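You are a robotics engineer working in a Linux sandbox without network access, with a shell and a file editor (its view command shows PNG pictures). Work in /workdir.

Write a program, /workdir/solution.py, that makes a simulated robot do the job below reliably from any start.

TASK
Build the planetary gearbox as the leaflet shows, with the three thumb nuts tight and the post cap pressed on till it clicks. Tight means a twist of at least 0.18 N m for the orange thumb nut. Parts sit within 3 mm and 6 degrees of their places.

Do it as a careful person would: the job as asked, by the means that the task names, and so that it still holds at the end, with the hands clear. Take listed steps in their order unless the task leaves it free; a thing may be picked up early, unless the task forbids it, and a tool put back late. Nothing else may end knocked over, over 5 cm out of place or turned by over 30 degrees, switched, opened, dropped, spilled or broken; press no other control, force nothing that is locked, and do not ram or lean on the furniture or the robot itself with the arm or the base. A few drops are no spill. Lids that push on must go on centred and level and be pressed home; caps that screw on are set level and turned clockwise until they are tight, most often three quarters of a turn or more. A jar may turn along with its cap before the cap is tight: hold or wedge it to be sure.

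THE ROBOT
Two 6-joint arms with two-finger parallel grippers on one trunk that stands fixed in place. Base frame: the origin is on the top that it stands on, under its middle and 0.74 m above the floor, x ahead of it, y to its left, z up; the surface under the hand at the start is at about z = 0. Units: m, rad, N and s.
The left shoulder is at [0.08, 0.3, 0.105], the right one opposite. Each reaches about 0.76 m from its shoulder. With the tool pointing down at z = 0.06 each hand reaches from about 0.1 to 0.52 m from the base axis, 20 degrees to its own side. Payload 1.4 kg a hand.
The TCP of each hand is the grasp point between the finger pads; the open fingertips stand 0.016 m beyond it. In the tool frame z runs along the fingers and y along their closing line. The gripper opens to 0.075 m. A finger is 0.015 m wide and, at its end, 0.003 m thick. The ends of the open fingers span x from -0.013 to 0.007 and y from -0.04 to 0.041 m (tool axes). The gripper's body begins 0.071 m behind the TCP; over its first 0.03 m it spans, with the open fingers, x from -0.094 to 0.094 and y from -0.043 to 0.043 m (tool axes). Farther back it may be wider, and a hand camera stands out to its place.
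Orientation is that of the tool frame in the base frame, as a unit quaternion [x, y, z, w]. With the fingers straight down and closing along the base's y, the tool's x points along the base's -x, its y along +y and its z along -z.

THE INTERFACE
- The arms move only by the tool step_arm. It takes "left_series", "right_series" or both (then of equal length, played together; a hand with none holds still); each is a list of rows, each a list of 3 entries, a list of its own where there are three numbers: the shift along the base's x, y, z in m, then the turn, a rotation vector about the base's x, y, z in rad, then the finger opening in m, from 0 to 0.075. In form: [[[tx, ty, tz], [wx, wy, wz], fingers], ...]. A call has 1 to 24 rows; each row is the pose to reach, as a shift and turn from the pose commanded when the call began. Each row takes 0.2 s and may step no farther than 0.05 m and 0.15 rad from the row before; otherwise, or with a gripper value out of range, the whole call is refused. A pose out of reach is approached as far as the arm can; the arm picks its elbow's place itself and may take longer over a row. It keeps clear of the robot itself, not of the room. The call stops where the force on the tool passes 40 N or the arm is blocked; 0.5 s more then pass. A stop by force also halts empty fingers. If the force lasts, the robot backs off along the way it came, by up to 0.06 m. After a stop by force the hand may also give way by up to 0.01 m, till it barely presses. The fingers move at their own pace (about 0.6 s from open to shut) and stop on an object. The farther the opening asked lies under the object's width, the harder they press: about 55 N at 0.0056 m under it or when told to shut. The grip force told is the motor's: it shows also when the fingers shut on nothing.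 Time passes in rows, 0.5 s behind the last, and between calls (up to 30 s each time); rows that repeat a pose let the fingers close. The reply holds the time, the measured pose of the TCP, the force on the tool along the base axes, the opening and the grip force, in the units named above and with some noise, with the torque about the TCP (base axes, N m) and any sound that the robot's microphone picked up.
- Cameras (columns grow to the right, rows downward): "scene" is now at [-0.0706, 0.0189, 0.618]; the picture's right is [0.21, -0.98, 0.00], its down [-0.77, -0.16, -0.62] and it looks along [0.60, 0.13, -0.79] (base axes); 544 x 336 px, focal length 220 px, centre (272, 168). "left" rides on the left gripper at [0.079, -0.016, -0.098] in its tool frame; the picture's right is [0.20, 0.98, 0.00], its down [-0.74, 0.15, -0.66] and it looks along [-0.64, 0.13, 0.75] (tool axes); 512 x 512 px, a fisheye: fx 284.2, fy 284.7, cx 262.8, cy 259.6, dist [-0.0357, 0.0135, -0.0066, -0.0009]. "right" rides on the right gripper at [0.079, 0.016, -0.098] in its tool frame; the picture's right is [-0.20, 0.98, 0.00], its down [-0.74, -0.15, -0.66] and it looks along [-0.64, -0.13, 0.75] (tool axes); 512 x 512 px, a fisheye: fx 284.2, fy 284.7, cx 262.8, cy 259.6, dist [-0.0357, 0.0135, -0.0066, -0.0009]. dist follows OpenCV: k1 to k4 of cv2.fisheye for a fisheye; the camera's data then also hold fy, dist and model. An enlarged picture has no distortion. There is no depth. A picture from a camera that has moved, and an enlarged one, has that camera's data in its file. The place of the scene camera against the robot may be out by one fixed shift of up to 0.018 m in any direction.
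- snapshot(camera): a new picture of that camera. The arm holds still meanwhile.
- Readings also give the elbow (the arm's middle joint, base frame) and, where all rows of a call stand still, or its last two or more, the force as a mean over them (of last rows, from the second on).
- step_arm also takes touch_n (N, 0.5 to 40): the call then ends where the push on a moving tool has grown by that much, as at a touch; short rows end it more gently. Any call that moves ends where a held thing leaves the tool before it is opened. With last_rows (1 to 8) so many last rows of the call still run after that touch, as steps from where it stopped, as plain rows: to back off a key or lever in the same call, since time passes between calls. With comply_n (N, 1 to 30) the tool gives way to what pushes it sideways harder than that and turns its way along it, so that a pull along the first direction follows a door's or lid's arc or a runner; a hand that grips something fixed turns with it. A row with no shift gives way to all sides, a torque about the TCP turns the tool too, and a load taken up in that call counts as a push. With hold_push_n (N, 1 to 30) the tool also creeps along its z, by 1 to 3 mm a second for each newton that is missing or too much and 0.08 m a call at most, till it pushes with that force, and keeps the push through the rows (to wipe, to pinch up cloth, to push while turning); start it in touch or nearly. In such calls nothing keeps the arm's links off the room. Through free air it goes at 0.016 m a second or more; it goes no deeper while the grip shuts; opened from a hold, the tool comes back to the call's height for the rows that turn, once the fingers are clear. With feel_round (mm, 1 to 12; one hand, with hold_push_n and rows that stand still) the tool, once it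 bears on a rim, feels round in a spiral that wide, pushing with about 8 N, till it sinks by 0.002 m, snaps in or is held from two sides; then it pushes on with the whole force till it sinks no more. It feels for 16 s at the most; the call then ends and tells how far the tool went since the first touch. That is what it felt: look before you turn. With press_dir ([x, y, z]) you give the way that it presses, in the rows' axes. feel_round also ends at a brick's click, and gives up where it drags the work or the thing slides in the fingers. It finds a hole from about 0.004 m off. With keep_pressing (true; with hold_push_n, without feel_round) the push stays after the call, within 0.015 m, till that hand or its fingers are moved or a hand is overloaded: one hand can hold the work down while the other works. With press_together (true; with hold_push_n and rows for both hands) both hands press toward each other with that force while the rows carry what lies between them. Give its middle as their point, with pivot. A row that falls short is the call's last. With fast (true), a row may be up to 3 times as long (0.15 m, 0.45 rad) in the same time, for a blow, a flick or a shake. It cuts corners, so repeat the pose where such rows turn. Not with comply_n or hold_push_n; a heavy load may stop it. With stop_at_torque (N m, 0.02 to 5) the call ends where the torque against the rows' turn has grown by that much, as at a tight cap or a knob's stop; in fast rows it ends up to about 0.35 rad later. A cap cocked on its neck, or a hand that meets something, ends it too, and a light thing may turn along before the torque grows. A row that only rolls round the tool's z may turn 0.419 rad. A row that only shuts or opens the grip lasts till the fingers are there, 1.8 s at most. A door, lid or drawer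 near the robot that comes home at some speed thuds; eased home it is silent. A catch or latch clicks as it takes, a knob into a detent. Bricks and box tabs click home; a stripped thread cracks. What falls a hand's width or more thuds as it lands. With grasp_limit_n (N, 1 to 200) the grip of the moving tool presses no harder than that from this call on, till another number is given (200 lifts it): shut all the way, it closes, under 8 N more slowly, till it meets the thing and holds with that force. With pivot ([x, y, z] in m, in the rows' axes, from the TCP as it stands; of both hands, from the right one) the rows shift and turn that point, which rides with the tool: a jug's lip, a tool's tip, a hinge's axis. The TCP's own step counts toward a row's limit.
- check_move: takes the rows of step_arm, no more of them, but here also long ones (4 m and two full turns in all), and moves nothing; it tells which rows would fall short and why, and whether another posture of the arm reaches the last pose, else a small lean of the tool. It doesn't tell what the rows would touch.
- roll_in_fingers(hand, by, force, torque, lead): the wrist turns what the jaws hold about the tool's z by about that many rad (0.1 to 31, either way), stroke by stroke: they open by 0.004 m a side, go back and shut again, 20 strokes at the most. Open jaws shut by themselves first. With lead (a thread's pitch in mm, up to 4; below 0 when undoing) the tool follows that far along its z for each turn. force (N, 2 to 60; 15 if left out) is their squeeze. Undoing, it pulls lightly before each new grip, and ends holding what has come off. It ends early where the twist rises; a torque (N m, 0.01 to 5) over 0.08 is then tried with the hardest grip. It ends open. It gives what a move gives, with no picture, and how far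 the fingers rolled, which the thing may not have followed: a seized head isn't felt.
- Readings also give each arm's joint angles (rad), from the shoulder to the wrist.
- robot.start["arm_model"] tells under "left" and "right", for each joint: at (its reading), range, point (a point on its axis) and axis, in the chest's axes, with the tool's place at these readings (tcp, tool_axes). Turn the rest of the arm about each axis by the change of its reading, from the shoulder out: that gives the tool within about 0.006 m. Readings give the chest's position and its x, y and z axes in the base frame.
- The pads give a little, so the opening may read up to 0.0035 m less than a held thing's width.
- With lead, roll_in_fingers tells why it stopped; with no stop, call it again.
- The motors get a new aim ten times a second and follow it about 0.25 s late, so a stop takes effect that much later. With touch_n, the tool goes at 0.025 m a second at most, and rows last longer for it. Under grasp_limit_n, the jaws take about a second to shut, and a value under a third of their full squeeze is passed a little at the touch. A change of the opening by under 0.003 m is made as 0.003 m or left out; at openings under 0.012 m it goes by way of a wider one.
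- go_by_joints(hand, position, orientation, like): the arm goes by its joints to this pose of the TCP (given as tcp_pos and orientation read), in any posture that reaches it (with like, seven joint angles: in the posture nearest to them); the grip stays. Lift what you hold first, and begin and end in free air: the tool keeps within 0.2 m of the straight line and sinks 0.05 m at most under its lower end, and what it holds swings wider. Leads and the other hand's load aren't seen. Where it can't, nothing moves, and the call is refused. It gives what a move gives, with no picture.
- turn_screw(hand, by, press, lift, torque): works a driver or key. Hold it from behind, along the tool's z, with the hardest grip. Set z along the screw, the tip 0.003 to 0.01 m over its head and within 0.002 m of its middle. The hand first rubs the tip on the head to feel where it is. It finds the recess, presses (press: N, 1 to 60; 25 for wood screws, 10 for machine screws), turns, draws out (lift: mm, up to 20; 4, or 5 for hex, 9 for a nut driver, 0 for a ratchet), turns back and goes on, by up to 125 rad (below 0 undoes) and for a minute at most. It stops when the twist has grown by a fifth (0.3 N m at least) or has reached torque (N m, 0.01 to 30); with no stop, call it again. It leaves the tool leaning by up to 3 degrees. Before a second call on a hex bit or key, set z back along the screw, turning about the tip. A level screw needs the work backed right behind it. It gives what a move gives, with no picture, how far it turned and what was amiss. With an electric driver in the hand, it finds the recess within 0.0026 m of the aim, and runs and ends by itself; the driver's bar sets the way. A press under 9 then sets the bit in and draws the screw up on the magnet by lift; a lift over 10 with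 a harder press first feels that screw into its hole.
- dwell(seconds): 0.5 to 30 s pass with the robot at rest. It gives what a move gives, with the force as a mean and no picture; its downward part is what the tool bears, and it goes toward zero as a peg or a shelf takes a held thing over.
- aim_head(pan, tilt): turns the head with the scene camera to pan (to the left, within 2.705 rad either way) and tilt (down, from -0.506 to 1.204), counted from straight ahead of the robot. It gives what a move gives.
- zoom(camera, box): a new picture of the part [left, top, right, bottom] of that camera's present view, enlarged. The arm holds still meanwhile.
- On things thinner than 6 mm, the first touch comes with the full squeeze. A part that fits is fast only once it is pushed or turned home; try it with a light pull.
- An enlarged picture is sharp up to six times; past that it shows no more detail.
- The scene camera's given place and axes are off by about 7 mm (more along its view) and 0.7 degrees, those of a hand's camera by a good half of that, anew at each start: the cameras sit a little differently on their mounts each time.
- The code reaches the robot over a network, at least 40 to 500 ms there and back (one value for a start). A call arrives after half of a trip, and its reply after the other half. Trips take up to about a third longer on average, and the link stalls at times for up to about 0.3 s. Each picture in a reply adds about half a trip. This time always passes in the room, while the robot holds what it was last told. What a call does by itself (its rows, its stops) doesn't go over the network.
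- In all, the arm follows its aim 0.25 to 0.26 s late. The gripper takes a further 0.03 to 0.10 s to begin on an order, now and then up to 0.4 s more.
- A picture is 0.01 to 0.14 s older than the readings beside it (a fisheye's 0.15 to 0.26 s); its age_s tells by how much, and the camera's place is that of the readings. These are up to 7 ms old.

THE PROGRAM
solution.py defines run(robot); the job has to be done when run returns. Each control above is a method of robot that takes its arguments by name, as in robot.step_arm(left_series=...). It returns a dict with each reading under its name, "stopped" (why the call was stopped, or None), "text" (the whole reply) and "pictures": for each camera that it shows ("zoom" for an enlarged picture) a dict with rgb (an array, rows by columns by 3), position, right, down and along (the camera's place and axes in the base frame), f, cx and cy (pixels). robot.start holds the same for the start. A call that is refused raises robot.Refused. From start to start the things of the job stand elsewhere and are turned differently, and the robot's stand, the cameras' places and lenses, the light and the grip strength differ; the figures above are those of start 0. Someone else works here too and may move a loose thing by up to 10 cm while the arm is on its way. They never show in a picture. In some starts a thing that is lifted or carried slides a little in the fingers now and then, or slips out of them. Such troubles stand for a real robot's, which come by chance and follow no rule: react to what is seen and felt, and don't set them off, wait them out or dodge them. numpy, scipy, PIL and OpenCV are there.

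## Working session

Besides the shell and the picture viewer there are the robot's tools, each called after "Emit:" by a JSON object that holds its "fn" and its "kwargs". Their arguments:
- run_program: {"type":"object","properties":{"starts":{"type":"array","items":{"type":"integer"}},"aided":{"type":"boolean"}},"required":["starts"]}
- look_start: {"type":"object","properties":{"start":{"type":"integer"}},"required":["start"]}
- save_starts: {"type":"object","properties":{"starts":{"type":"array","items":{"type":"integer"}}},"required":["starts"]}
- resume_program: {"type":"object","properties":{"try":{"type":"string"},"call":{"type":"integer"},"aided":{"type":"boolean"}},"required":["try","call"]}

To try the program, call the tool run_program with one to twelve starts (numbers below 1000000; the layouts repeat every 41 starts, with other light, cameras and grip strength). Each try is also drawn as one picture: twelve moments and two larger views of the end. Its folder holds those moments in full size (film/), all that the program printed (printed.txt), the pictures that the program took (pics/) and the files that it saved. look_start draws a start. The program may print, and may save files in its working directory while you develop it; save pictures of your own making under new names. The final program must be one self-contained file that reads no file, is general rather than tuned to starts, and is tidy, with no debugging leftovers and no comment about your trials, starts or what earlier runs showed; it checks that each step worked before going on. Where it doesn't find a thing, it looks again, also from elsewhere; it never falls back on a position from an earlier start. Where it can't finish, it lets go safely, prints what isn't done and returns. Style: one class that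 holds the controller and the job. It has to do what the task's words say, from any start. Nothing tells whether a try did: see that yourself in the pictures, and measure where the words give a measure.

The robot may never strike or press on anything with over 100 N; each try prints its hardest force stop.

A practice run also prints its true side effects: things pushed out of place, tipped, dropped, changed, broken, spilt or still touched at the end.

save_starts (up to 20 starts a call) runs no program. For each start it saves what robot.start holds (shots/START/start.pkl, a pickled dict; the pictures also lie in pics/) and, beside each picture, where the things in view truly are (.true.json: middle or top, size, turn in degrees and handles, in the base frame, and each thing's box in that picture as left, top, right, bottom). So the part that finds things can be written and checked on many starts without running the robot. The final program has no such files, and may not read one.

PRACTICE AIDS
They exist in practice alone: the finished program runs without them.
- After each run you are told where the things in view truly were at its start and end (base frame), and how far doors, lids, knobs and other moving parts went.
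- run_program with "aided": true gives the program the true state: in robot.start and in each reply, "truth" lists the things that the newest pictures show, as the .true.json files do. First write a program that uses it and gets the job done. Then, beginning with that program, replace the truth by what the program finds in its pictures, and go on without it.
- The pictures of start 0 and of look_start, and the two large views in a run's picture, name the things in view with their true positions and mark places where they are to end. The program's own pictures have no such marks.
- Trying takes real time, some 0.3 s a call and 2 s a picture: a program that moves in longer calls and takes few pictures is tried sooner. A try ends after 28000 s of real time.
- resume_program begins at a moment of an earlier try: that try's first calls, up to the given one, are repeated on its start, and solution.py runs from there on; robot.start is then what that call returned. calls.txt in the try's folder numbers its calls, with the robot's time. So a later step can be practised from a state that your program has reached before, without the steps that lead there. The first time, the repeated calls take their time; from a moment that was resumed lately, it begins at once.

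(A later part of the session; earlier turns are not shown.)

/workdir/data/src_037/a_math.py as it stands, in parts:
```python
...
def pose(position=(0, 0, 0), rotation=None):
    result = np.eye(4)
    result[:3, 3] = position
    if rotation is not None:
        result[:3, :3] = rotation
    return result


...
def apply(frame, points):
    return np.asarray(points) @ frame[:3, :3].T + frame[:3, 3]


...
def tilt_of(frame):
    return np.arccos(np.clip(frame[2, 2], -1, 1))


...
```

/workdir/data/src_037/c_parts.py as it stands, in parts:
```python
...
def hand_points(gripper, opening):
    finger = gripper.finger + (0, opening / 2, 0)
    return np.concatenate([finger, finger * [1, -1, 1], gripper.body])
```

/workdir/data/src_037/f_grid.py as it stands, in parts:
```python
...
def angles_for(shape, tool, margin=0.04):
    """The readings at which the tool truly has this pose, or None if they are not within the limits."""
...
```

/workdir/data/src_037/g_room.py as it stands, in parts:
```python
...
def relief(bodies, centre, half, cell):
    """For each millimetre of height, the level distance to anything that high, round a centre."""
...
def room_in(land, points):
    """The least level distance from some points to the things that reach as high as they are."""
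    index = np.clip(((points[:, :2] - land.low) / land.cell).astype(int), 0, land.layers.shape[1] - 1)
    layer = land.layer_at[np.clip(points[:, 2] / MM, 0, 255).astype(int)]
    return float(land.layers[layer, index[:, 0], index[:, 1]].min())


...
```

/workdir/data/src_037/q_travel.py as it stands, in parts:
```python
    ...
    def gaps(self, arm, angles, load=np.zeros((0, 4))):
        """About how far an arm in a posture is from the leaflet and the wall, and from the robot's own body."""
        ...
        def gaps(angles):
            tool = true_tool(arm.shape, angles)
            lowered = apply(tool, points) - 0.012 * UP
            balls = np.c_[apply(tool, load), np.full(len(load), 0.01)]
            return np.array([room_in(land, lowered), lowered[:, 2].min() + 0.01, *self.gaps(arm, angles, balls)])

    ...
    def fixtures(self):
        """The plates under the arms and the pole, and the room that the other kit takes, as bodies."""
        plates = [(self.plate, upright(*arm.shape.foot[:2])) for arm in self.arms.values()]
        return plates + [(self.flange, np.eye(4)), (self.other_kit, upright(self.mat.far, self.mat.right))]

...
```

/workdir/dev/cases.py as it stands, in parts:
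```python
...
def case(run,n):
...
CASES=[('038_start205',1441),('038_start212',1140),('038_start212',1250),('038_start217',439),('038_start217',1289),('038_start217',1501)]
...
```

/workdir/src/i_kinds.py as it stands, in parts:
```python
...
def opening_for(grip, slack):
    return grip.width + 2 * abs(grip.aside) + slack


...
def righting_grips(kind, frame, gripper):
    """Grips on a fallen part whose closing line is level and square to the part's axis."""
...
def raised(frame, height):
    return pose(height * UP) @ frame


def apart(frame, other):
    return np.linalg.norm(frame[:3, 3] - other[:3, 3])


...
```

```bash
cd /workdir; cat src/t_move.py src/u_fix.py
```

```text
    # ------------------------------------------------------------ picking and placing

    def pick(self, arm, part, grip):
        """Take a part and lift it."""
        kind, planned = part.kind, part.pose
        self.spoilt.append(planned @ grip.tool)
        self.travel(arm, self.posture(arm, raised(planned @ grip.tool, PICK_LIFT)))
        self.set_fingers(arm, OPEN)
        self.rest()
        there = self.confirm(arm, part)
        self.look_round(arm, planned[:3, 3], 0.18)
        if not there or np.linalg.norm(difference(part.pose, planned) * (1, 1, 1, 0.03, 0.03, 0.03)) > 0.005:
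            self.spoilt.pop()
            raise Setback('the %s is not where it was' % kind.name)
        try:
            self.take_hold(arm, part, grip, PICK_SLACK)
        finally:
            self.forget(part)
        self.lost_at = None
        self.glide(arm, raised(arm.goal, PICK_LIFT))

    def take_hold(self, arm, part, grip, slack):
        """Come straight down round a part and shut the fingers on it."""
        kind, tool, opening = part.kind, part.pose @ grip.tool, opening_for(grip, slack)
        land = relief(self.bodies() + self.fixtures(), tool[:3, 3], 0.2, MM)
        if self.strain(arm, tool, opening, land, 0, slack / 8) == np.inf:
            raise Setback('there is no room for the fingers at the %s' % kind.name)
        self.set_fingers(arm, opening)
        self.glide(arm, raised(tool, kind.height + 0.008))
        self.glide(arm, raised(tool, 0.009))
        for height in (0.006, 0.003, 0.001, 0):
            self.creep(arm, raised(tool, height), 0.8)
        self.note('at pick', kind.name, difference(self.tool(arm), tool))
        self.set_fingers(arm, 0.0)
        self.note('width', kind.name, arm.width - grip.width)
        if not -0.005 < arm.width - grip.width < 0.002:
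            self.let_go(arm, grip.width + slack - RELEASE_SLACK, PICK_LIFT)
            raise Setback('the grip on the %s failed' % kind.name)
        part.in_hand = inverse(self.tool(arm)) @ part.pose
        part.in_hand[1, 3] = inverse(grip.tool)[1, 3] + grip.aside
        arm.held = part

    def let_go(self, arm, width, lift):
        """Take off the push, open the fingers just enough and draw them straight up."""
        arm.held = None
        self.relax(arm)
        self.set_fingers(arm, width + RELEASE_SLACK)
        self.glide(arm, raised(arm.goal, lift))

    def measure_held(self, arm, view):
        """Refine how the held part sits in the fingers; if it has slid, search more widely."""
        part, tool = arm.held, self.tool(arm)
        model, others = part.kind.model, self.blockers(arm, part)
        prior, pinch = tool @ part.in_hand, tool @ pose((0, 0, 0.012))
        frame, confirmed = fit_pose([view], model, prior, (0.002, 0.002, 0.001, 0.05, 0.05, 0.05), others)
        sight = unit(apply(prior, part.kind.middle) - view.frame[:3, 3])
        right = unit(np.cross(view.frame[:3, 1], sight))
        for lean in (0, 0.04, -0.04, 0.08, -0.08, 0.13, -0.13, 0.19, -0.19, 0.26, -0.26):
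            if confirmed > (0.52 if lean else 0.65):
                break
            trials = [pinch @ pose(rotation=turn((0, lean, yaw))) @ inverse(pinch) @ prior for yaw in np.linspace(-0.14, 0.14, 9)]
            _, trial = slide(view, model, trials, others, 0.008, np.array([right, np.cross(sight, right)]))
            fit = fit_pose([view], model, trial, (0.003, 0.003, 0.002, 0.08, 0.08, 0.08), others, prior=prior)
            frame, confirmed = fit if fit[1] > confirmed + 0.01 else (frame, confirmed)
        self.note('held', part.kind.name, view, frame, confirmed, others, difference(frame, prior))
        if confirmed < 0.35:
            raise Setback('the %s is not in the fingers as it was' % part.kind.name)
        part.in_hand = inverse(tool) @ frame

    def measure_base(self, arm):
        """Refine the base's pose; if it has slid, search more widely. Returns the pose as it shows from here, and the view."""
        base, doubt = self.base, (0.004, 0.004, 0.0005, 0.002, 0.002, 0.03)
        view = self.view(arm, apply(base.pose, (0, 0, 0.04)), 0.1)
        model, others = base.kind.model, self.blockers(arm, base)
        frame, confirmed = fit_pose([view], model, base.pose, doubt, others)
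        guide = next((part for part in self.mounted if part.kind.name == 'cover'), base)
        for reach in (0.008, 0.025):
            if confirmed > 0.55:
                break
            trial, hiding = guide.pose, self.blockers(arm, guide)
            for span in (reach, 0.004):
                trials = [trial @ upright(0, 0, 0, yaw) for yaw in np.linspace(-12, 12, 17) * span]
                _, trial = slide(view, guide.kind.model, trials, hiding, span)
            trial, _ = fit_pose([view], guide.kind.model, trial, doubt, hiding)
            fit = fit_pose([view], model, trial @ inverse(guide.pose) @ base.pose, doubt, others)
            frame, confirmed = fit if fit[1] > confirmed + 0.02 else (frame, confirmed)
        self.note('base', 'base', view, frame, confirmed, others, difference(frame, base.pose))
        if confirmed < 0.33:
            self.lost_at, self.base = base.pose[:3, 3], None
            raise Setback('the base is not where it was')
        self.move_base(upright(*frame[:2, 3], 0, yaw_of(frame)))
        return frame, view

    def line_up(self, arm, seat, entry):
        """Measure the held part and its pin in one picture. Returns the tool's pose that seats the part."""
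        part = arm.held
        self.rest()
        base, wide = self.measure_base(arm)
        tip = apply(base @ seat, (entry - seat[2, 3]) * UP)
        view = self.view(arm, (tip + apply(self.tool(arm) @ part.in_hand, part.kind.height / 2 * UP)) / 2,
                         max(0.04, part.kind.radius + 0.015))
        self.measure_held(arm, view)
        others = self.blockers(arm, self.base)
        fine, confirmed = fit_pose([view], self.base.kind.model, base, (0.0005, 0.0005, 0, 0, 0, 0.002), others, (5, 3, 2, 2))
        self.note('fine', 'base', view, fine, confirmed, others, difference(fine, base))
        if part.kind.name in ('planet', 'crank'):
            self.measure_swing(arm, [wide, view], fine, 'carrier' if part.kind.name == 'planet' else 'sun')
        seat = copy_like(part.kind, self.present_seat(part.kind, seat), inverse(fine) @ self.tool(arm) @ part.in_hand)
        return fine @ seat @ inverse(part.in_hand)

    def present_seat(self, kind, seat):
        """Where a seat is by now: those of the gears go with the carrier, and the crank's with the sun."""
        if kind.name == 'planet':
            swing = self.swing_of('carrier')
            return upright(0, 0, 0, swing) @ seat @ upright(0, 0, 0, -3 * swing)
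        if kind.name == 'sun':
            return seat @ upright(0, 0, 0, 4 * self.swing_of('carrier'))
        return seat @ upright(0, 0, 0, self.swing_of('sun')) if kind.name == 'crank' else seat

    def mounted_part(self, name):
        return next(part for part in self.mounted if part.kind.name == name)

    def swing_of(self, name):
        """How far a mounted part that can turn on the post is turned from its place."""
        part = self.mounted_part(name)
        return wrapped(yaw_of(part.seat), part.kind.period)

    def set_swing(self, name, swing):
        """Note that a part has turned on the post, and with the carrier its planets."""
        change = swing - self.swing_of(name)
        for part in self.mounted:
            if part.kind.name == name:
                part.seat = upright(0, 0, 0, change) @ part.seat
            elif (name, part.kind.name) == ('carrier', 'planet'):
                part.seat = upright(0, 0, 0, change) @ part.seat @ upright(0, 0, 0, -3 * change)
        self.move_base(self.base.pose)

    def measure_swing(self, arm, views, base, name):
        part = self.mounted_part(name)
        others = self.blockers(arm, part)
        fits = [fit_pose(views, part.kind.model, base @ part.seat @ upright(0, 0, 0, yaw), (0.0004, 0.0004, 0, 0, 0, 0.05), others)
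                for yaw in (0, 0.08, -0.08, 0.18, -0.18)]
        frame, confirmed = max(fits, key=lambda fit: fit[1])
        self.note('swing', name, views[0], frame, confirmed, others, difference(frame, base @ part.seat))
        if confirmed > 0.3:
            self.set_swing(name, wrapped(yaw_of(inverse(base) @ frame), part.kind.period))

    def height_over(self, arm, goal):
        point = arm.held.in_hand[:3, 3]
        return (apply(self.tool(arm), point) - apply(goal, point))[2]

    def turned_goal(self, arm, goal, yaw):
        """The tool's pose that turns the held part by so much about its own axis."""
        return goal @ arm.held.in_hand @ upright(0, 0, 0, yaw) @ inverse(arm.held.in_hand)

    def lower(self, arm, goal, bottom, stride, push, level=0.0):
        """Sink the held part to a height over the goal, unless it takes more than that push. Tells whether it got there."""
        height, force, clicks = (arm.goal[:3, 3] - goal[:3, 3])[2], 0, self.clicks
        while self.height_over(arm, goal) > bottom + 0.8 * MM and not (self.clicks > clicks and arm.held.kind.name == 'cap'):
            lag = self.height_over(arm, arm.goal)
            if (force > push - 2 and lag > 0.6 * push / STIFFNESS) or lag > 1.8 * push / STIFFNESS:
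                return False
            left = (push - force) / STIFFNESS + MM if lag > MM else stride
            height -= max(min(stride, left, self.height_over(arm, goal) - bottom), MM)
            force = self.creep(arm, raised(goal, height), level, 0.5 * (lag < 0.8 * MM))[arm.side + '_wrist_force'][2]
            point = pose(arm.held.in_hand[:3, 3])
            self.note('lower', self.height_over(arm, goal), difference(self.tool(arm) @ point, arm.goal @ point), force, self.clicks)
        return True

    def thread_on(self, arm, goal, seat, entry):
        """Hover just over the pin, look again and come straight down. Returns the newest goal and whether the pin is in."""
        kind, rise, point = arm.held.kind, entry - seat[2, 3], pose(arm.held.in_hand[:3, 3])
        self.glide(arm, raised(goal, rise + 0.011), 0.2)
        for height in (7, 4.5, 3.5):
            self.creep(arm, raised(goal, rise + height * MM), 0.8)
        for _ in range(4):
            goal = self.line_up(arm, seat, entry)
            miss = difference(self.tool(arm) @ point, goal @ point)
            self.note('seen', self.height_over(arm, goal) - rise, miss)
            if np.linalg.norm(miss[:2]) + kind.wide * kind.radius * abs(miss[5]) < 1.4 * MM:
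                break
            for _ in range(2):
                self.creep(arm, raised(goal, rise + 0.003), 0.8)
        for height, level, down in ((2.2, 0.8, 0.8), (0.7, 0.6, 0), (-1.3, 0, 0), (-3.3, 0, 0), (-5, 0, 0)):
            reply = self.creep(arm, raised(goal, rise + height * MM), level, down)
            self.note('feel', height, self.height_over(arm, goal) - rise, difference(self.tool(arm) @ point, arm.goal @ point), reply[arm.side + '_wrist_force'])
            if self.height_over(arm, goal) + 0.25 * max(self.height_over(arm, arm.goal), 0) < rise - 2 * MM:
                return goal, True
        return goal, False

    def work_down(self, arm, goal):
        """Push the threaded part down to its seat. A gear whose teeth butt is eased, turned a little and tried again."""
        kind = arm.held.kind
        push, bottom = (FIRM_PUSH, -9 * MM) if kind.pressed else (LIGHT_PUSH, kind.standoff - 3 * MM)
        for yaw in (0, 0.13, -0.13, 0.26, -0.26) if kind.name in GEARS else (0,):
            aim = self.turned_goal(arm, goal, yaw)
            if yaw:
                self.note('twist', yaw)
                height = self.height_over(arm, goal) + 1.5 * MM
                self.creep(arm, raised(arm.goal, height - (arm.goal[2, 3] - goal[2, 3])))
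                self.creep(arm, raised(aim, height))
            if self.lower(arm, aim, 0.004 if kind.pressed else 0.018, 7 * MM, push):
                self.lower(arm, aim, bottom, 3 * MM, push)
            if self.height_over(arm, goal) < 11 * MM:
                break

    def turn_back(self, arm, goal):
        """Turn the seated sun or crank, and with it the whole train of gears, to where the leaflet shows it."""
        yaw = wrapped(yaw_of(inverse(self.base.pose) @ self.tool(arm) @ arm.held.in_hand), arm.held.kind.period)
        self.note('turn back', yaw)
        if abs(yaw) > 0.03 and self.height_over(arm, goal) < 4 * MM:
            self.relax(arm)
            self.glide(arm, self.turned_goal(arm, raised(arm.goal, 1.5 * MM), -yaw), 0.3)

    def leave_on_pin(self, arm, goal, seat):
        """Bring the threaded part down as far as it goes, and let go of it."""
        kind = arm.held.kind
        with suppress(Setback):
            self.work_down(arm, goal)
            if kind.name in DRIVERS:
                self.turn_back(arm, goal)
        self.let_go(arm, arm.width + 0.0015, max(0.02, CLEAR_HEIGHT - kind.standoff - seat[2, 3] - arm.goal[2, 3] + goal[2, 3]))

    def insert(self, arm, seat, entry):
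        """Thread the held part onto its pin and leave it at its seat."""
        part, rise = arm.held, entry - seat[2, 3]
        goal = self.base.pose @ self.present_seat(part.kind, seat) @ inverse(part.in_hand)
        self.spoilt.append(goal)
        self.travel(arm, self.posture(arm, raised(goal, CLEAR_HEIGHT - seat[2, 3])))
        goal = self.line_up(arm, seat, entry)
        self.glide(arm, raised(goal, self.height_over(arm, goal) - 0.003))
        for _ in range(6):
            goal, threaded = self.thread_on(arm, goal, seat, entry)
            if threaded and (part.kind.pressed or self.lower(arm, goal, rise - 4.5 * MM, 2 * MM, LIGHT_PUSH)):
                return self.leave_on_pin(arm, goal, seat)
            self.note('jam', self.height_over(arm, goal) - rise)
            self.glide(arm, raised(goal, rise + 0.014), 0.15)
        raise Setback('the %s does not go onto its pin' % part.kind.name)

    def put_down(self, arm, frame):
        """Stand the held part on the table. One that is let go at a slant has to be looked for again."""
        part = arm.held
        self.travel(arm, self.posture(arm, raised(frame @ inverse(part.in_hand), PICK_LIFT)))
        self.rest()
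        with suppress(Setback):
            self.measure_held(arm, self.view(arm, apply(self.tool(arm) @ part.in_hand, part.kind.height / 2 * UP),
                                             max(0.04, part.kind.radius + 0.015)))
        goal = frame @ inverse(part.in_hand)
        goal = raised(goal, max(0, -apply(goal, hand_points(self.gripper, arm.width))[:, 2].min()))
        self.glide(arm, raised(goal, 0.008))
        self.lower(arm, goal, -3 * MM, 2 * MM, 5, 0.6)
        part.pose = frame
        self.loose.append(part)
        if tilt_of(frame) > 0.05:
            self.forget(part)
        self.let_go(arm, arm.width + 0.004, PICK_LIFT)

    # ------------------------------------------------------------ the nuts

    def stroke_plan(self, nut):
        """The arm, the grip and the first and last heading of the longest clockwise stroke that there is at a nut."""
        land, best = relief(self.bodies(), nut[:3, 3], 0.2, MM), (0.3, None)
        headings = np.arange(72) * FULL / 36
        for arm, tilt in product(self.ready_arms(), TILTS[:5]):
            grip, first, roll = make_grip((0, 0), 0, 25.5, 5, 0, tilt), None, 0
            tools = [nut @ upright(0, 0, 0, heading) @ grip.tool for heading in headings[:36]]
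            free = [self.strain(arm, tool, grip.width + STROKE_SLACK, land, NUT_LIFT, 3 * MM) < np.inf for tool in tools]
            for heading, tool, can in zip(headings, tools * 2, free * 2):
                if not can:
                    first = None
                    continue
                if first is None or abs(self.posture(arm, tool)[5] - roll) > 1:
                    first = heading
                roll = self.posture(arm, tool)[5]
                merit = (heading - first) * (1 - 0.8 * tilt) * (0.8 if self.parked(arm) else 1)
                best = max(best, (merit, (arm, grip, heading, first)), key=lambda option: option[0])
        if best[1] is None:
            raise Setback('no hand can turn at the nut')
        return best[1]

    def wind(self, arm, nut, grip, first, last, pace):
        """Turn the hand about a nut's axis from one heading to another. Returns the twist that it then exerts."""
        def posture_at(share):
            return self.posture(arm, nut @ upright(0, 0, 0, first + share * (last - first)) @ grip.tool)

        return self.follow(arm, self.paced(arm, posture_at, pace))[arm.side + '_moment'][2]

    def grip_nut(self, arm, part, grip, heading):
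        """Look where the nut is by now, and shut the fingers on it. Returns its pose at its seat."""
        self.rest()
        base, _ = self.measure_base(arm)
        nut = upright(*apply(base, part.seat[:3, 3])[:2], NUT_SEAT)
        for _ in range(4):
            self.creep(arm, nut @ upright(0, 0, 0, heading) @ grip.tool, 0.7)
            if apart(self.tool(arm), arm.goal) < 1.3 * MM:
                break
        self.note('at nut', difference(self.tool(arm), arm.goal))
        self.allow_for_sag(arm)
        self.set_fingers(arm, 0.0)
        if abs(arm.width - grip.width) > 0.005:
            raise Setback('the nut is not on its stud')
        return nut

    def turn_nut(self, arm, nut, grip, first, last):
        """One stroke: at one go while much of the thread is left, then in steps that get small as the twist rises.

        Returns the heading at which the stroke ended, and whether the nut is tight."""
        heading = first
        while heading > last + 0.05:
            twists = np.array([twist for _, twist in self.strokes])
            twists -= np.clip(np.median(twists[:10]), 0.02, 0.1)
            wound = np.cumsum([step for step, _ in self.strokes])
            if np.sum(twists[-3:] > TIGHT_TWIST) >= 2 or twists[-6:].mean() > 0.75 * TIGHT_TWIST:
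                return heading, True
            step = 0.1 if np.any(twists[wound > wound[-1] - 0.45] > SEAT_TWIST) else 0.4
            step = min(max(step, FULL * (THREAD / PITCH - 1) - wound[-1]), heading - last)
            self.strokes.append([step, 0.05])
            self.strokes[-1][1] = self.wind(arm, nut, grip, heading, heading - step, min(5 * step, WIND_PACE))
            self.note('turn', wound[-1], step, self.strokes[-1][1], difference(self.tool(arm), arm.goal))
            heading -= step
        return heading, False

    def tighten(self, part):
        """Run a nut down its thread stroke by stroke, until it is tight."""
        nut = upright(*part.pose[:2, 3], NUT_SEAT)
        arm, grip, first, last = self.stroke_plan(nut)
        self.note('stroke', arm.side, first, last, grip.cost)
        tool = nut @ upright(0, 0, 0, first) @ grip.tool
        self.travel(arm, self.posture(arm, raised(tool, NUT_LIFT)))
        self.set_fingers(arm, grip.width + STROKE_SLACK)
        self.glide(arm, tool)
        self.strokes += [[0.0, 0.05]] * 3
        for _ in range(int(1.5 * FULL * THREAD / PITCH / (first - last)) + 2):
            nut = self.grip_nut(arm, part, grip, first)
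            heading, tight = self.turn_nut(arm, nut, grip, first, last)
            self.set_fingers(arm, grip.width + STROKE_SLACK)
            self.wind(arm, nut, grip, heading, first, WIND_PACE)
            if tight:
                return self.glide(arm, raised(arm.goal, NUT_LIFT))
        raise Setback('the nut does not get tight')
```

```bash
cd /workdir; cat src/v_job.py; cat dev/harness.py dev/stub_full.py dev/lib.py dev/ed.py
```

```text
    # ------------------------------------------------------------ the job

    def hover_over(self, kind, frame):
        """Bring an open hand over a place on the base, as if to take a part from there. Returns the arm and the grip."""
        land = relief(self.bodies(self.threaded) + [(kind.model, frame)], frame[:3, 3], 0.2, MM)
        lift = max(CLEAR_HEIGHT - frame[2, 3], 0.02)
        options = [(self.strain(arm, frame @ grip.tool, grip.width + REGRIP_SLACK, land, lift, MM) + grip.cost
                    + self.parked(arm), arm, grip) for arm in self.ready_arms() for grip in kind.grips]
        strain, arm, grip = min(options, key=lambda option: option[0])
        if strain == np.inf:
            raise Setback('no hand reaches the place of the %s' % kind.name)
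        self.spoilt.append(frame @ grip.tool)
        self.travel(arm, self.posture(arm, raised(frame @ grip.tool, lift)))
        return arm, grip

    def look_at_pin(self, arm, kind, seat, entry):
        """The likeliest pose on the base of a part that is on its pin, and how well the picture confirms it."""
        self.set_fingers(arm, OPEN)
        self.rest()
        base, wide = self.measure_base(arm)
        best, play = (None, 0.0), 3 if kind.name == 'crank' else 1
        doubt = (0.0005 * play, 0.0005 * play, 0.004, 0.02 * play, 0.02 * play, 0.1)
        for heights in (np.unique([0, kind.standoff]), np.arange(0, entry - seat[2, 3], 0.007)):
            view = self.view(arm, apply(base @ seat, (kind.height / 2 + np.mean(heights)) * UP),
                             max(0.04, kind.radius + 0.015) + np.ptp(heights) / 3)
            if kind.name == 'planet':
                self.measure_swing(arm, [wide, view], base, 'carrier')
            others = self.blockers(arm, self.threaded)
            for height, lean in product(heights, kind.leans):
                trials = [base @ raised(self.present_seat(kind, seat), height) @ trial @ lean for trial in kind.trials]
                _, frame = slide(view, kind.model, trials, others, 0.004, np.array([UP, 0.2 * view.frame[:3, 0]]))
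                fit = fit_pose([view], kind.model, frame, doubt, others, (8, 5, 3, 2, 2))
                best = max(best, fit, key=lambda option: option[1])
            self.note('on pin', kind.name, view, *best, others, difference(best[0], base @ seat))
            if best[1] > 0.5:
                break
        return inverse(base) @ best[0], best[1]

    def find_on_pin(self, kind, seat, entry):
        """Look from above for a part on its pin, in doubt from several sides. Returns it, or None."""
        above = raised(self.base.pose @ seat, CLEAR_HEIGHT - seat[2, 3] + 0.02)
        looks = [self.look_at_pin(arm, kind, seat, entry) for arm in self.ready_arms()
                 if apart(self.tool(arm), above) < kind.radius + 0.02]
        while len(looks) < 2 + (self.lost_at is None) and not any(confirmed > 0.5 for _, confirmed in looks):
            looks.append(self.look_at_pin(self.hover_over(kind, self.base.pose @ seat)[0], kind, seat, entry))
        frame, confirmed = max(looks, key=lambda look: look[1])
        if confirmed < (0.36 if self.lost_at is None else 0.48):
            return None
        return SimpleNamespace(kind=kind, pose=self.base.pose @ frame, seat=frame, in_hand=None)

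    def insist(self, kind, done):
        """Search until done() holds, twice over if need be."""
        if not (self.search(done, self.lost_at) or self.search(done)):
            raise Failure('the %s is not to be found' % kind.name)

    def fetch(self, kind, seat):
        """Pick up a part so that it can go to its seat. Returns the arm and the part's pose on the base."""
        for _ in range(8):
            self.insist(kind, lambda: any(part.kind is kind for part in self.loose))
            part = min((part for part in self.loose if part.kind is kind),
                       key=lambda part: apart(part.pose, self.base.pose) - tilt_of(part.pose))
            arm, grip, goal = self.plan_move(part, self.base.pose @ seat)
            if arm.tint is None:
                self.prepare(arm)
                continue
            self.pick(arm, part, grip)
            if goal is not None and goal[2, 3] > MM:
                return arm, inverse(self.base.pose) @ goal
            self.put_down(arm, self.resting_place(arm) if goal is None else goal)
        raise Setback('the %s could not be taken in a good grip' % kind.name)

    def press_home(self, part, seat):
        """Take hold of a part that is on its pin, and bring it down and round to its place."""
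        seat = copy_like(part.kind, self.present_seat(part.kind, seat), part.seat)
        part.seat = upright(*part.seat[:3, 3], yaw_of(part.seat))
        self.move_base(self.base.pose)
        arm, grip = self.hover_over(part.kind, part.pose)
        self.take_hold(arm, part, grip, REGRIP_SLACK)
        self.threaded = None
        self.leave_on_pin(arm, self.base.pose @ upright(*seat[:3, 3], yaw_of(part.seat)) @ inverse(part.in_hand), seat)

    def back_off(self):
        """After a setback: draw the working hand up, find the base if it is gone, and stand what is held on the table."""
        working = [arm for arm in self.ready_arms() if not self.parked(arm)]
        for arm in working:
            if arm.held is None and arm.opening == 0:
                self.set_fingers(arm, min(arm.width + RELEASE_SLACK, OPEN))
            near = self.base is None or apart(self.tool(arm), self.base.pose) < 0.18
            with suppress(Setback):
                self.glide(arm, raised(self.tool(arm), max(0.01, (0.135 if near else 0.07) - self.tool(arm)[2, 3])))
        self.insist(self.kinds['base'], lambda: self.base is not None)
        for arm in working:
            if arm.held is not None:
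                self.put_down(arm, self.resting_place(arm))
            self.set_fingers(arm, OPEN)
            self.rest()
            self.look_round(arm, self.tool(arm)[:3, 3] * (1, 1, 0), 0.2)

    def mount(self, name, place, height, entry):
        """One step of the leaflet, until the part is seen at its seat and is fast where it has to be."""
        kind, seat, entry = self.kinds[name], upright(*np.multiply(place, MM), height * MM), entry * MM
        self.spoilt, self.strokes, self.clicks = [], [], 0
        upset = touched = tightened = False
        retouches = 0
        for _ in range(20):
            try:
                if upset:
                    self.back_off()
                    upset = False
                if touched and (self.threaded is not None or self.lacking(kind) > 0):
                    self.threaded = self.find_on_pin(kind, seat, entry)
                    self.insist(kind, lambda: self.lacking(kind) <= 0)
                part = self.threaded
                if part is None:
                    arm, goal = self.fetch(kind, seat)
                    touched = True
                    self.insert(arm, goal, entry)
                    continue
                rise = part.seat[2, 3] - seat[2, 3] - SHOULDER * np.sin(tilt_of(part.seat)) - 2 * MM
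                askew = name in DRIVERS and abs(wrapped(yaw_of(part.seat), kind.period)) > 0.065
                if rise > kind.standoff or (retouches < 2 and (askew or (name == 'cap' and not self.clicks))):
                    retouches += 1
                    self.press_home(part, seat)
                elif name == 'nut' and (rise > 0 or not tightened):
                    self.tighten(part)
                    tightened = True
                else:
                    part.seat = upright(*self.present_seat(kind, seat)[:3, 3], yaw_of(part.seat))
                    self.mounted.append(part)
                    self.move_base(self.base.pose)
                    self.base.kind.colours = self.base.kind.colours + kind.colours
                    self.threaded = self.lost_at = None
                    return
            except Setback as setback:
                print(setback)
                self.note('SETBACK', setback)
                upset, kind.rests = True, kind.rests[:1] + kind.falls
        raise Failure('the %s could not be mounted' % name)

    def survey(self):
        self.find_mat()
        self.prepare(self.arms['left'])
        self.search(lambda: all(self.lacking(kind) <= 0 for kind in self.kinds.values()))
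        self.insist(self.kinds['base'], lambda: self.base is not None)

    def build(self):
        """The whole job. The hands end parked, and what is not done is printed."""
        try:
            if self.base is None:
                self.survey()
            for step in STEPS[len(self.mounted):]:
                self.mount(*step)
            print('The gearbox is built.')
        except (Setback, Failure) as failure:
            print('Stopped because %s. Not done: %s.' % (failure, ', '.join(step[0] for step in STEPS[len(self.mounted):])))
            with suppress(Setback, Failure):
                self.back_off()
        for arm in self.ready_arms():
            with suppress(Setback):
                self.park(arm)
exec(open('/workdir/dev/lib.py').read())
import time,copy
from rec import Rec
cv2.setNumThreads(1)
np.set_printoptions(precision=1,suppress=True,linewidth=220)
def fmt(x):
    if isinstance(x,np.ndarray) and x.shape==(4,4): return '(%.1f %.1f %.1f y%.1f t%.1f)'%(*x[:3,3]*1e3,np.degrees(yaw_of(x)),np.degrees(tilt_of(x)))
    if isinstance(x,np.ndarray) and x.shape==(6,): return '[%.1f %.1f %.1f|%.1f %.1f %.1f]'%(*x[:3]*1e3,*np.degrees(x[3:]))
    if isinstance(x,(float,np.floating)): return '%.4g'%x
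    if isinstance(x,SimpleNamespace) or (isinstance(x,list) and x and isinstance(x[0],tuple)): return ''
    return str(x)
LIMIT=[100,6]
class Dev(GearboxBuilder):
    def note(s,*a):
        R=s.robot;n=len(R.log)-1+R.offset
        s.nset=getattr(s,'nset',0)+(a[0]=='SETBACK')
        R.notes.write('%d %s\n'%(n,' '.join(fmt(x) for x in a)));R.notes.flush()
        if len(a)>5 and isinstance(a[2],SimpleNamespace) and a[3] is not None:
            names={id(k.model):k.name for k in s.kinds.values()};names.update({id(m):i for i,m in enumerate(s.gripper.blockers)})
            p=a[2].picture
            pickle.dump(dict(n=n,what=a[0],kind=a[1],picture={**p,'rgb':cv2.imencode('.png',p['rgb'])[1].tobytes()},cam=a[2].frame,frame=a[3],conf=a[4],others=[(names[id(m)],f) for m,f in a[5] if id(m) in names]),R.fits);R.fits.flush()
    def state(s):
        def P(p): return None if p is None else {**vars(p),'kind':p.kind.name}
        return copy.deepcopy(dict(arms={k:{**{x:y for x,y in vars(a).items() if x!='blank'},'held':P(a.held)} for k,a in s.arms.items()},mat=s.mat,base=P(s.base),loose=[P(p) for p in s.loose],mounted=[P(p) for p in s.mounted],grid_shift=s.grid_shift,random=s.random))
    def restore(s,d):
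        def P(p): return None if p is None else SimpleNamespace(**{**p,'kind':s.kinds[p['kind']]})
        s.arms={k:SimpleNamespace(**{**vars(s.arms[k]),**a,'held':P(a['held'])}) for k,a in d['arms'].items()}
        s.mat,s.grid_shift,s.random=d['mat'],d['grid_shift'],d['random'];s.base=P(d['base']);s.loose=[P(p) for p in d['loose']];s.mounted=[P(p) for p in d['mounted']]
    def checkpoint(s,label):
        R=s.robot;n=len(R.log)-1+R.offset;R.states[n]=s.state();s.note('CHECKPOINT',label,'t=',R.t,'real',time.time()-R.t0,'cpu',time.process_time())
    def mount(s,*step):
        s.checkpoint(step[0]);s.nset=0;return super().mount(*step)
    def ask(s,name,**a):
        if time.time()-s.robot.t0>LIMIT[0]*60 or getattr(s,'nset',0)>LIMIT[1]: s.note('ABORT');raise RuntimeError('dev guard')
        return super().ask(name,**a)
def begin(robot,resume=None):
    R=Rec(robot);R.offset=0;R.notes=open('notes.txt','w');R.fits=open('fits.pkl','wb');R.states={};R.t0=time.time()
    if resume:
        R.offset=resume[1];d=pickle.load(open('/workdir/runs/%s/states.pkl'%resume[0],'rb'));R.start=d['start'];g=Dev(R);g.restore(d[resume[1]])
        R.states={k:v for k,v in d.items() if k!='start' and k<=resume[1]}
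    else: g=Dev(R)
    return g
def end(g):
    R=g.robot;g.checkpoint('END')
    import resource;g.note('mem MB',resource.getrusage(resource.RUSAGE_SELF).ru_maxrss/1024)
    pickle.dump({'start':R.start,**R.states},open('states.pkl','wb'))
    pickle.dump([(fn,kw,{k:v for k,v in r.items() if k!='pictures'}) for fn,kw,r in R.log],open('log.pkl','wb'))
exec(open('/workdir/dev/harness.py').read())
def run(robot):
    g=begin(robot)
    try: g.build()
    finally: end(g)
import sys,pickle,os
sys.path.insert(0,'/workdir/dev')
import glob
SRC=''.join(open(f).read() for f in sorted(glob.glob('/workdir/src/[a-y]_*.py')));BUILT='/tmp/built_%d.py'%os.getpid()
import linecache;linecache.cache[BUILT]=(len(SRC),None,SRC.splitlines(True),BUILT);exec(compile(SRC,BUILT,'exec'))
def sub(path, old, new):
    s=open(path).read(); assert s.count(old)==1,(path,old,s.count(old)); open(path,'w').write(s.replace(old,new))
def cut(path, first, nxt, new, ind='    '):
    s=open(path).read(); a=s.index(ind+'def '+first+'('); b=s.index(ind+'def '+nxt+'(') if nxt else len(s); open(path,'w').write(s[:a]+new+s[b:])
T='src/t_move.py';V='src/v_job.py';R='src/r_look.py';I='src/i_kinds.py';P='src/p_class.py';Q='src/q_travel.py';S='src/s_plan.py';U='src/u_fix.py';H='src/h_find.py'
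```

```bash
cd /workdir; cat dev/cases.py; cat dev/topple.py; cat dev/offline.py; ls runs | tail -20; df -h /workdir | tail -1; du -sh runs
```

```text
exec(open('/workdir/dev/offline.py').read())
def case(run,n):
    d=pickle.load(open('/workdir/runs/%s/states.pkl'%run,'rb'));n0=max(k for k in d if k!='start' and k<=n);g=offline(run,n0)
    h=open('/workdir/runs/%s/fits.pkl'%run,'rb');best=None
    while h.peek(1):
        f=pickle.load(h)
        if f['n']>n: break
        if f['what']=='examine' and f['conf']>0.42 and (best is None or f['n']>best['n'] or f['conf']>best['conf']): best=f
    k=g.kinds[best['kind']]
    g.loose=[SimpleNamespace(kind=g.kinds[m],pose=q,seat=None,in_hand=None) for m,q in best['others'] if not isinstance(m,int) and m!='base']
    part=SimpleNamespace(kind=k,pose=best['frame'],seat=None,in_hand=None);g.loose.append(part);return g,part
CASES=[('038_start205',1441),('038_start212',1140),('038_start212',1250),('038_start217',439),('038_start217',1289),('038_start217',1501)]
if __name__=='__main__':
  for run,n in CASES:
    g,part=case(run,n);print(run,n,part.kind.name,fmt(part.pose),'near',[(p.kind.name,round(apart(p.pose,part.pose)*1e3)) for p in g.loose+[g.base] if p is not part and apart(p.pose,part.pose)<0.14])
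    land=relief(g.bodies()+g.fixtures(),part.pose[:3,3],0.2,MM)
    for grip in righting_grips(part.kind,part.pose,g.gripper)[:14]:
        tool=part.pose@grip.tool;pts=apply(tool,hand_points(g.gripper,opening_for(grip,PICK_SLACK)));s=''
        for arm in g.arms.values():
            q=[angles_for(arm.shape,raised(tool,h),0.05) for h in (0,PICK_LIFT)]
            s+=' %s %s'%(arm.side,'unreach' if q[0] is None or q[1] is None else 'gaps %.0f %.0f'%tuple(np.min([g.gaps(arm,a) for a in q],0)*1e3))
        print('   tilt %.0f cost %.1f room %.1f floor %.1f'%(180-np.degrees(tilt_of(tool)),grip.cost,room_in(land,pts)*1e3,np.min(pts[:,2]-0.1*np.linalg.norm(pts-tool[:3,3],axis=1))*1e3),s)
exec(open('/workdir/dev/harness.py').read())
LIMIT[:]=[75,8]
class Top(Dev):
    drop_at=None;inject=False
    def swing(s,arm,*corners):
        if arm.held is not None and s.inject: s.inject=False;s.drop_at=s.rng.uniform(0.05,0.5)
        super().swing(arm,*corners)
    def series(s,arm,aims,opening):
        d=super().series(arm,aims,opening)
        if s.drop_at is not None:
            rows=d[arm.side+'_series'];k=int(s.drop_at*len(rows));s.drop_at=None
            for r in rows[k:k+3]: r[2]=min(arm.width+0.012,0.075)
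        return d
def truth(g,name):
    NM={'bearing':'sealed bearing','carrier':'planet carrier','ring':'ring gear','planet':'planet gear','sun':'sun gear','cover':'three-armed cover','nut':'orange thumb nut','crank':'hand crank','cap':'post cap'}
    r=g.robot.snapshot(camera='scene')
    return ' '.join('(%.0f %.0f %.0f t%d)'%(*np.array(t['centre'])*1e3,t['tilt']) for t in r.get('truth') or [] if t['name']==NM[name])
def run(robot):
    g=begin(robot);g.__class__=Top;g.rng=np.random.default_rng(int(abs(robot.start['left_tcp_pos'][0])*1e7)+int(robot.start['pictures']['scene']['rgb'].sum()))
    try:
        g.survey();seen=set()
        for i in [*g.rng.permutation([0,1,2,3,6,7,8,11,12]),3,8,12,11,6]:
            name,place,height,entry=STEPS[i];kind=g.kinds[name];seat=upright(*np.multiply(place,MM),height*MM)
            if g.lacking(kind)>0: continue
            g.checkpoint('TEST '+name);g.nset=0;g.spoilt=[];dropped=upset=False
            try:
                for _ in range(8):
                    try:
                        if upset: g.back_off();upset=False
                        if dropped: g.insist(kind,lambda:g.lacking(kind)<=0)
                        if dropped and all(tilt_of(p.pose)<0.1 for p in g.loose): g.note('RESULT ok',name,truth(g,name));break
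                        arm,goal=g.fetch(kind,seat)
                        if not dropped:
                            g.inject=dropped=True
                            try:
                                g.travel(arm,g.posture(arm,raised(g.base.pose@goal@inverse(arm.held.in_hand),CLEAR_HEIGHT-goal[2,3])))
                                for _ in range(2): g.command(arm,[arm.aim]*3)
                            finally: g.note('DROPPED',name,truth(g,name));g.inject=False
                        g.put_down(arm,g.resting_place(arm))
                    except Setback as e:
                        g.note('SETBACK',e);upset,kind.rests=True,kind.rests[:1]+kind.falls
                else: raise Failure('loop')
            except Failure as e:
                g.note('RESULT FAIL',name,e,truth(g,name));g.loose=[p for p in g.loose if tilt_of(p.pose)<0.1];kind.rests=kind.rests[:1]
                g.back_off()
    finally: end(g)
exec(open('/workdir/dev/harness.py').read())
import io
class Fake:
    Refused=RuntimeError
    def __init__(s,start): s.start=start;s.log=[0];s.offset=0;s.notes=io.StringIO();s.fits=io.BytesIO();s.t0=time.time();s.t=0
def offline(run,n):
    d=pickle.load(open('/workdir/runs/%s/states.pkl'%run,'rb'));g=Dev(Fake(d['start']));g.restore(d[n]);g.barred=lambda arm,postures,opening:np.zeros(len(postures),bool);return g
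036_start91
036_start92
036_start93
036_start95
037_start16
037_start17
037_start170
037_start18
037_start19
037_start20
037_start94
037_start96
038_start205
038_start207
038_start209
038_start212
038_start214
038_start217
038_start221
038_start225
/dev/vda        252G  9.2G   72G  12% /
7.4G	runs
```

```bash
cd /workdir; cat > /tmp/c2.py <<'E'
exec(open('/workdir/dev/cases.py').read().split("if __name__")[0])
for run,n in CASES:
    g,part=case(run,n);print(run,n,part.kind.name,fmt(part.pose),'near',[(p.kind.name,round(apart(p.pose,part.pose)*1e3)) for p in g.loose+[g.base] if p is not part and apart(p.pose,part.pose)<0.14])
    grips=righting_grips(part.kind,part.pose,g.gripper)
    lands={'self':relief([(part.kind.model,part.pose)],part.pose[:3,3],0.2,MM),'fix':relief(g.fixtures(),part.pose[:3,3],0.2,MM)}
    for p in g.loose+[g.base]:
        if p is not part and apart(p.pose,part.pose)<0.2: lands[p.kind.name+'%d'%(apart(p.pose,part.pose)*1e3)]=relief([(p.kind.model,p.pose)],part.pose[:3,3],0.2,MM)
    for grip in grips[:14]:
        tool=part.pose@grip.tool;pts=apply(tool,hand_points(g.gripper,opening_for(grip,PICK_SLACK)))
        s=''
        for arm in g.arms.values():
            q=[angles_for(arm.shape,raised(tool,h),0.05) for h in (0,PICK_LIFT)]
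            s+=' %s %s'%(arm.side[0],'-' if q[0] is None or q[1] is None else '%.0f/%.0f'%tuple(np.min([g.gaps(arm,a) for a in q],0)*1e3))
        print('  tilt %.0f'%(180-np.degrees(tilt_of(tool))),{k:round(room_in(l,pts)*1e3,1) for k,l in lands.items() if room_in(l,pts)<0.004},s)
E
python /tmp/c2.py
```

```text
038_start205 1441 sun (320.2 -7.6 18.4 y61.3 t100.0) near [('planet', 56), ('nut', 114), ('base', 109)]
  tilt 45 {'self': 2.5, 'base109': -0.5}  l - r 158/176
  tilt 36 {'base109': -0.5}  l - r 151/182
  tilt 23 {'self': 3.9, 'base109': -0.5}  l - r 139/176
  tilt 9 {'base109': -0.5}  l 124/178 r 124/136
  tilt 9 {'self': 3.9, 'base109': -0.5}  l 106/186 r -
  tilt 23 {'self': 3.9, 'base109': -0.5}  l 86/191 r -
  tilt 32 {'self': 3.9, 'carrier150': -0.5, 'base109': -0.5}  l 68/193 r -
  tilt 45 {'base109': -0.5}  l 101/192 r -
  tilt 36 {'base109': -0.5}  l 120/191 r -
  tilt 23 {'self': 2.7, 'base109': -0.5}  l 136/188 r -
  tilt 9 {'self': 1.5, 'base109': -0.5}  l 148/174 r -
038_start212 1140 planet (79.3 -4.3 20.7 y63.6 t117.8) near [('nut', 90)]
  tilt 45 {'self': 3.9, 'fix': -0.5}  l - r 363/-15
  tilt 36 {'fix': -0.5}  l - r 363/-17
  tilt 23 {'fix': -0.5}  l - r 357/-15
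  tilt 9 {'fix': -0.5}  l - r 309/-9
  tilt 9 {'fix': -0.5}  l - r 258/-0
  tilt 23 {'self': 3.9, 'fix': -0.5}  l - r -
  tilt 32 {'fix': -0.5}  l - r -
  tilt 45 {'fix': -0.5}  l 6/-1 r -
  tilt 36 {'self': 3.9, 'fix': -0.5}  l 37/-5 r -
  tilt 23 {'fix': -0.5}  l 84/-7 r -
  tilt 9 {'fix': -0.5}  l 135/-15 r -
  tilt 9 {'self': 3.9, 'fix': -0.5}  l 182/-17 r -
  tilt 23 {'self': 3.9, 'fix': -0.5}  l - r -
  tilt 32 {'fix': -0.5}  l - r -
038_start212 1250 nut (140.6 -75.4 3.9 y-102.4 t40.7) near [('crank', 60)]
  tilt 45 {'self': 3.9, 'crank59': -0.5}  l 117/56 r -
  tilt 36 {'self': 3.7, 'crank59': -0.5}  l 132/58 r -
  tilt 23 {'self': 3.9, 'crank59': -0.5}  l 158/61 r -
  tilt 9 {'self': 3.9, 'crank59': -0.5}  l 193/44 r -
  tilt 9 {'self': 3.9, 'crank59': -0.5}  l - r -
  tilt 23 {'self': 3.9, 'crank59': -0.5}  l - r -
  tilt 32 {'self': 3.9, 'crank59': -0.5}  l - r -
  tilt 45 {'crank59': -0.5}  l - r 312/-15
  tilt 36 {'self': 3.9, 'crank59': -0.5}  l - r 310/9
  tilt 23 {'self': 3.7, 'crank59': -0.5}  l - r 303/21
  tilt 9 {'self': 3.7, 'crank59': -0.5}  l - r 292/47
  tilt 9 {'self': 3.9, 'crank59': -0.5}  l - r 279/55
  tilt 23 {'self': 3.7, 'crank59': -0.5}  l - r -
  tilt 32 {'self': 3.9, 'crank59': -0.5}  l - r -
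038_start217 439 sun (202.3 9.5 18.1 y157.1 t99.9) near [('crank', 88), ('planet', 84), ('nut', 49)]
  tilt 45 {'self': 2.7, 'crank87': -0.5, 'nut48': -0.5}  l - r 225/100
  tilt 36 {'self': 3.7, 'nut48': -0.5}  l - r 237/96
  tilt 23 {'self': 3.1, 'nut48': -0.5}  l - r 258/78
  tilt 9 {'self': 3.1, 'nut48': -0.5}  l - r 287/52
  tilt 9 {'self': 3.1, 'nut48': -0.5}  l - r 326/23
  tilt 23 {'self': 3.7, 'nut48': -0.5}  l - r 342/3
  tilt 32 {'self': 3.1, 'fix': -0.5, 'nut48': -0.5}  l 215/-9 r 343/-9
  tilt 45 {'self': 3.1, 'fix': -0.5, 'nut48': -0.5}  l 208/-9 r 344/22
  tilt 36 {'self': 3.1, 'nut48': -0.5}  l 224/2 r 343/38
  tilt 23 {'self': 3.1, 'nut48': -0.5}  l 253/18 r 322/53
  tilt 9 {'self': 1.7, 'nut48': -0.5}  l 283/41 r 298/73
038_start217 1289 cap (336.3 385.3 10.1 y-116.4 t89.9) near [('bearing', 40), ('carrier', 65), ('ring', 76)]
  tilt 45 {'bearing39': 0.5, 'ring76': -0.5}  l - r -
  tilt 36 {'self': 3.9, 'bearing39': 0.5, 'ring76': -0.5}  l - r -
  tilt 23 {'bearing39': 0.5, 'carrier65': 3.5, 'ring76': -0.5}  l - r -
  tilt 9 {'bearing39': -0.5, 'carrier65': -0.5, 'ring76': -0.5}  l - r -
  tilt 9 {'bearing39': -0.5, 'carrier65': -0.5, 'ring76': -0.5}  l - r -
  tilt 23 {'self': 3.9, 'bearing39': -0.5, 'carrier65': -0.5, 'ring76': -0.5}  l 143/115 r -
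  tilt 32 {'self': 3.9, 'bearing39': -0.5, 'carrier65': -0.5, 'ring76': -0.5}  l 163/112 r -
  tilt 45 {'bearing39': -0.5, 'carrier65': -0.5, 'ring76': -0.5}  l 165/141 r -
  tilt 36 {'bearing39': -0.5, 'carrier65': -0.5, 'ring76': -0.5}  l 150/154 r -
  tilt 23 {'self': 3.9, 'bearing39': -0.5, 'ring76': -0.5}  l 130/160 r -
  tilt 9 {'self': 3.9, 'bearing39': 0.5, 'ring76': -0.5}  l 108/158 r -
  tilt 9 {'self': 3.9, 'bearing39': 0.5, 'ring76': -0.5}  l 76/142 r -
  tilt 23 {'self': 3.9, 'bearing39': -0.5, 'ring76': -0.5}  l 39/119 r -
  tilt 32 {'bearing39': 0.5, 'ring76': -0.5}  l - r -
038_start217 1501 nut (203.4 -19.7 16.0 y0.0 t180.0) near [('nut', 117), ('nut', 31), ('bearing', 42), ('crank', 105), ('planet', 76)]
  tilt 45 {'self': 3.7, 'nut30': -0.5}  l - r 272/122
  tilt 36 {'self': 3.5, 'nut30': -0.5}  l - r 282/118
  tilt 23 {'self': 3.7, 'nut30': -0.5}  l - r 295/105
  tilt 9 {'self': 3.7, 'nut30': -0.5}  l - r 303/90
  tilt 9 {'self': 3.7, 'nut30': -0.5}  l - r 310/74
  tilt 23 {'self': 3.7, 'nut30': -0.5}  l - r 313/63
  tilt 32 {'self': 3.7, 'nut30': -0.5}  l - r -
  tilt 45 {'self': 3.7, 'nut30': -0.5, 'crank105': -0.5}  l - r 239/124
  tilt 36 {'self': 3.7, 'nut30': -0.5}  l - r 250/121
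  tilt 23 {'self': 3.7, 'nut30': -0.5}  l - r 269/102
  tilt 9 {'self': 3.7, 'nut30': -0.5}  l - r 293/81
  tilt 9 {'self': 3.7, 'nut30': -0.5}  l - r 312/58
  tilt 23 {'self': 3.7, 'nut30': -0.5}  l - r 313/42
  tilt 32 {'self': 3.7, 'nut30': -0.5}  l - r 314/32
```

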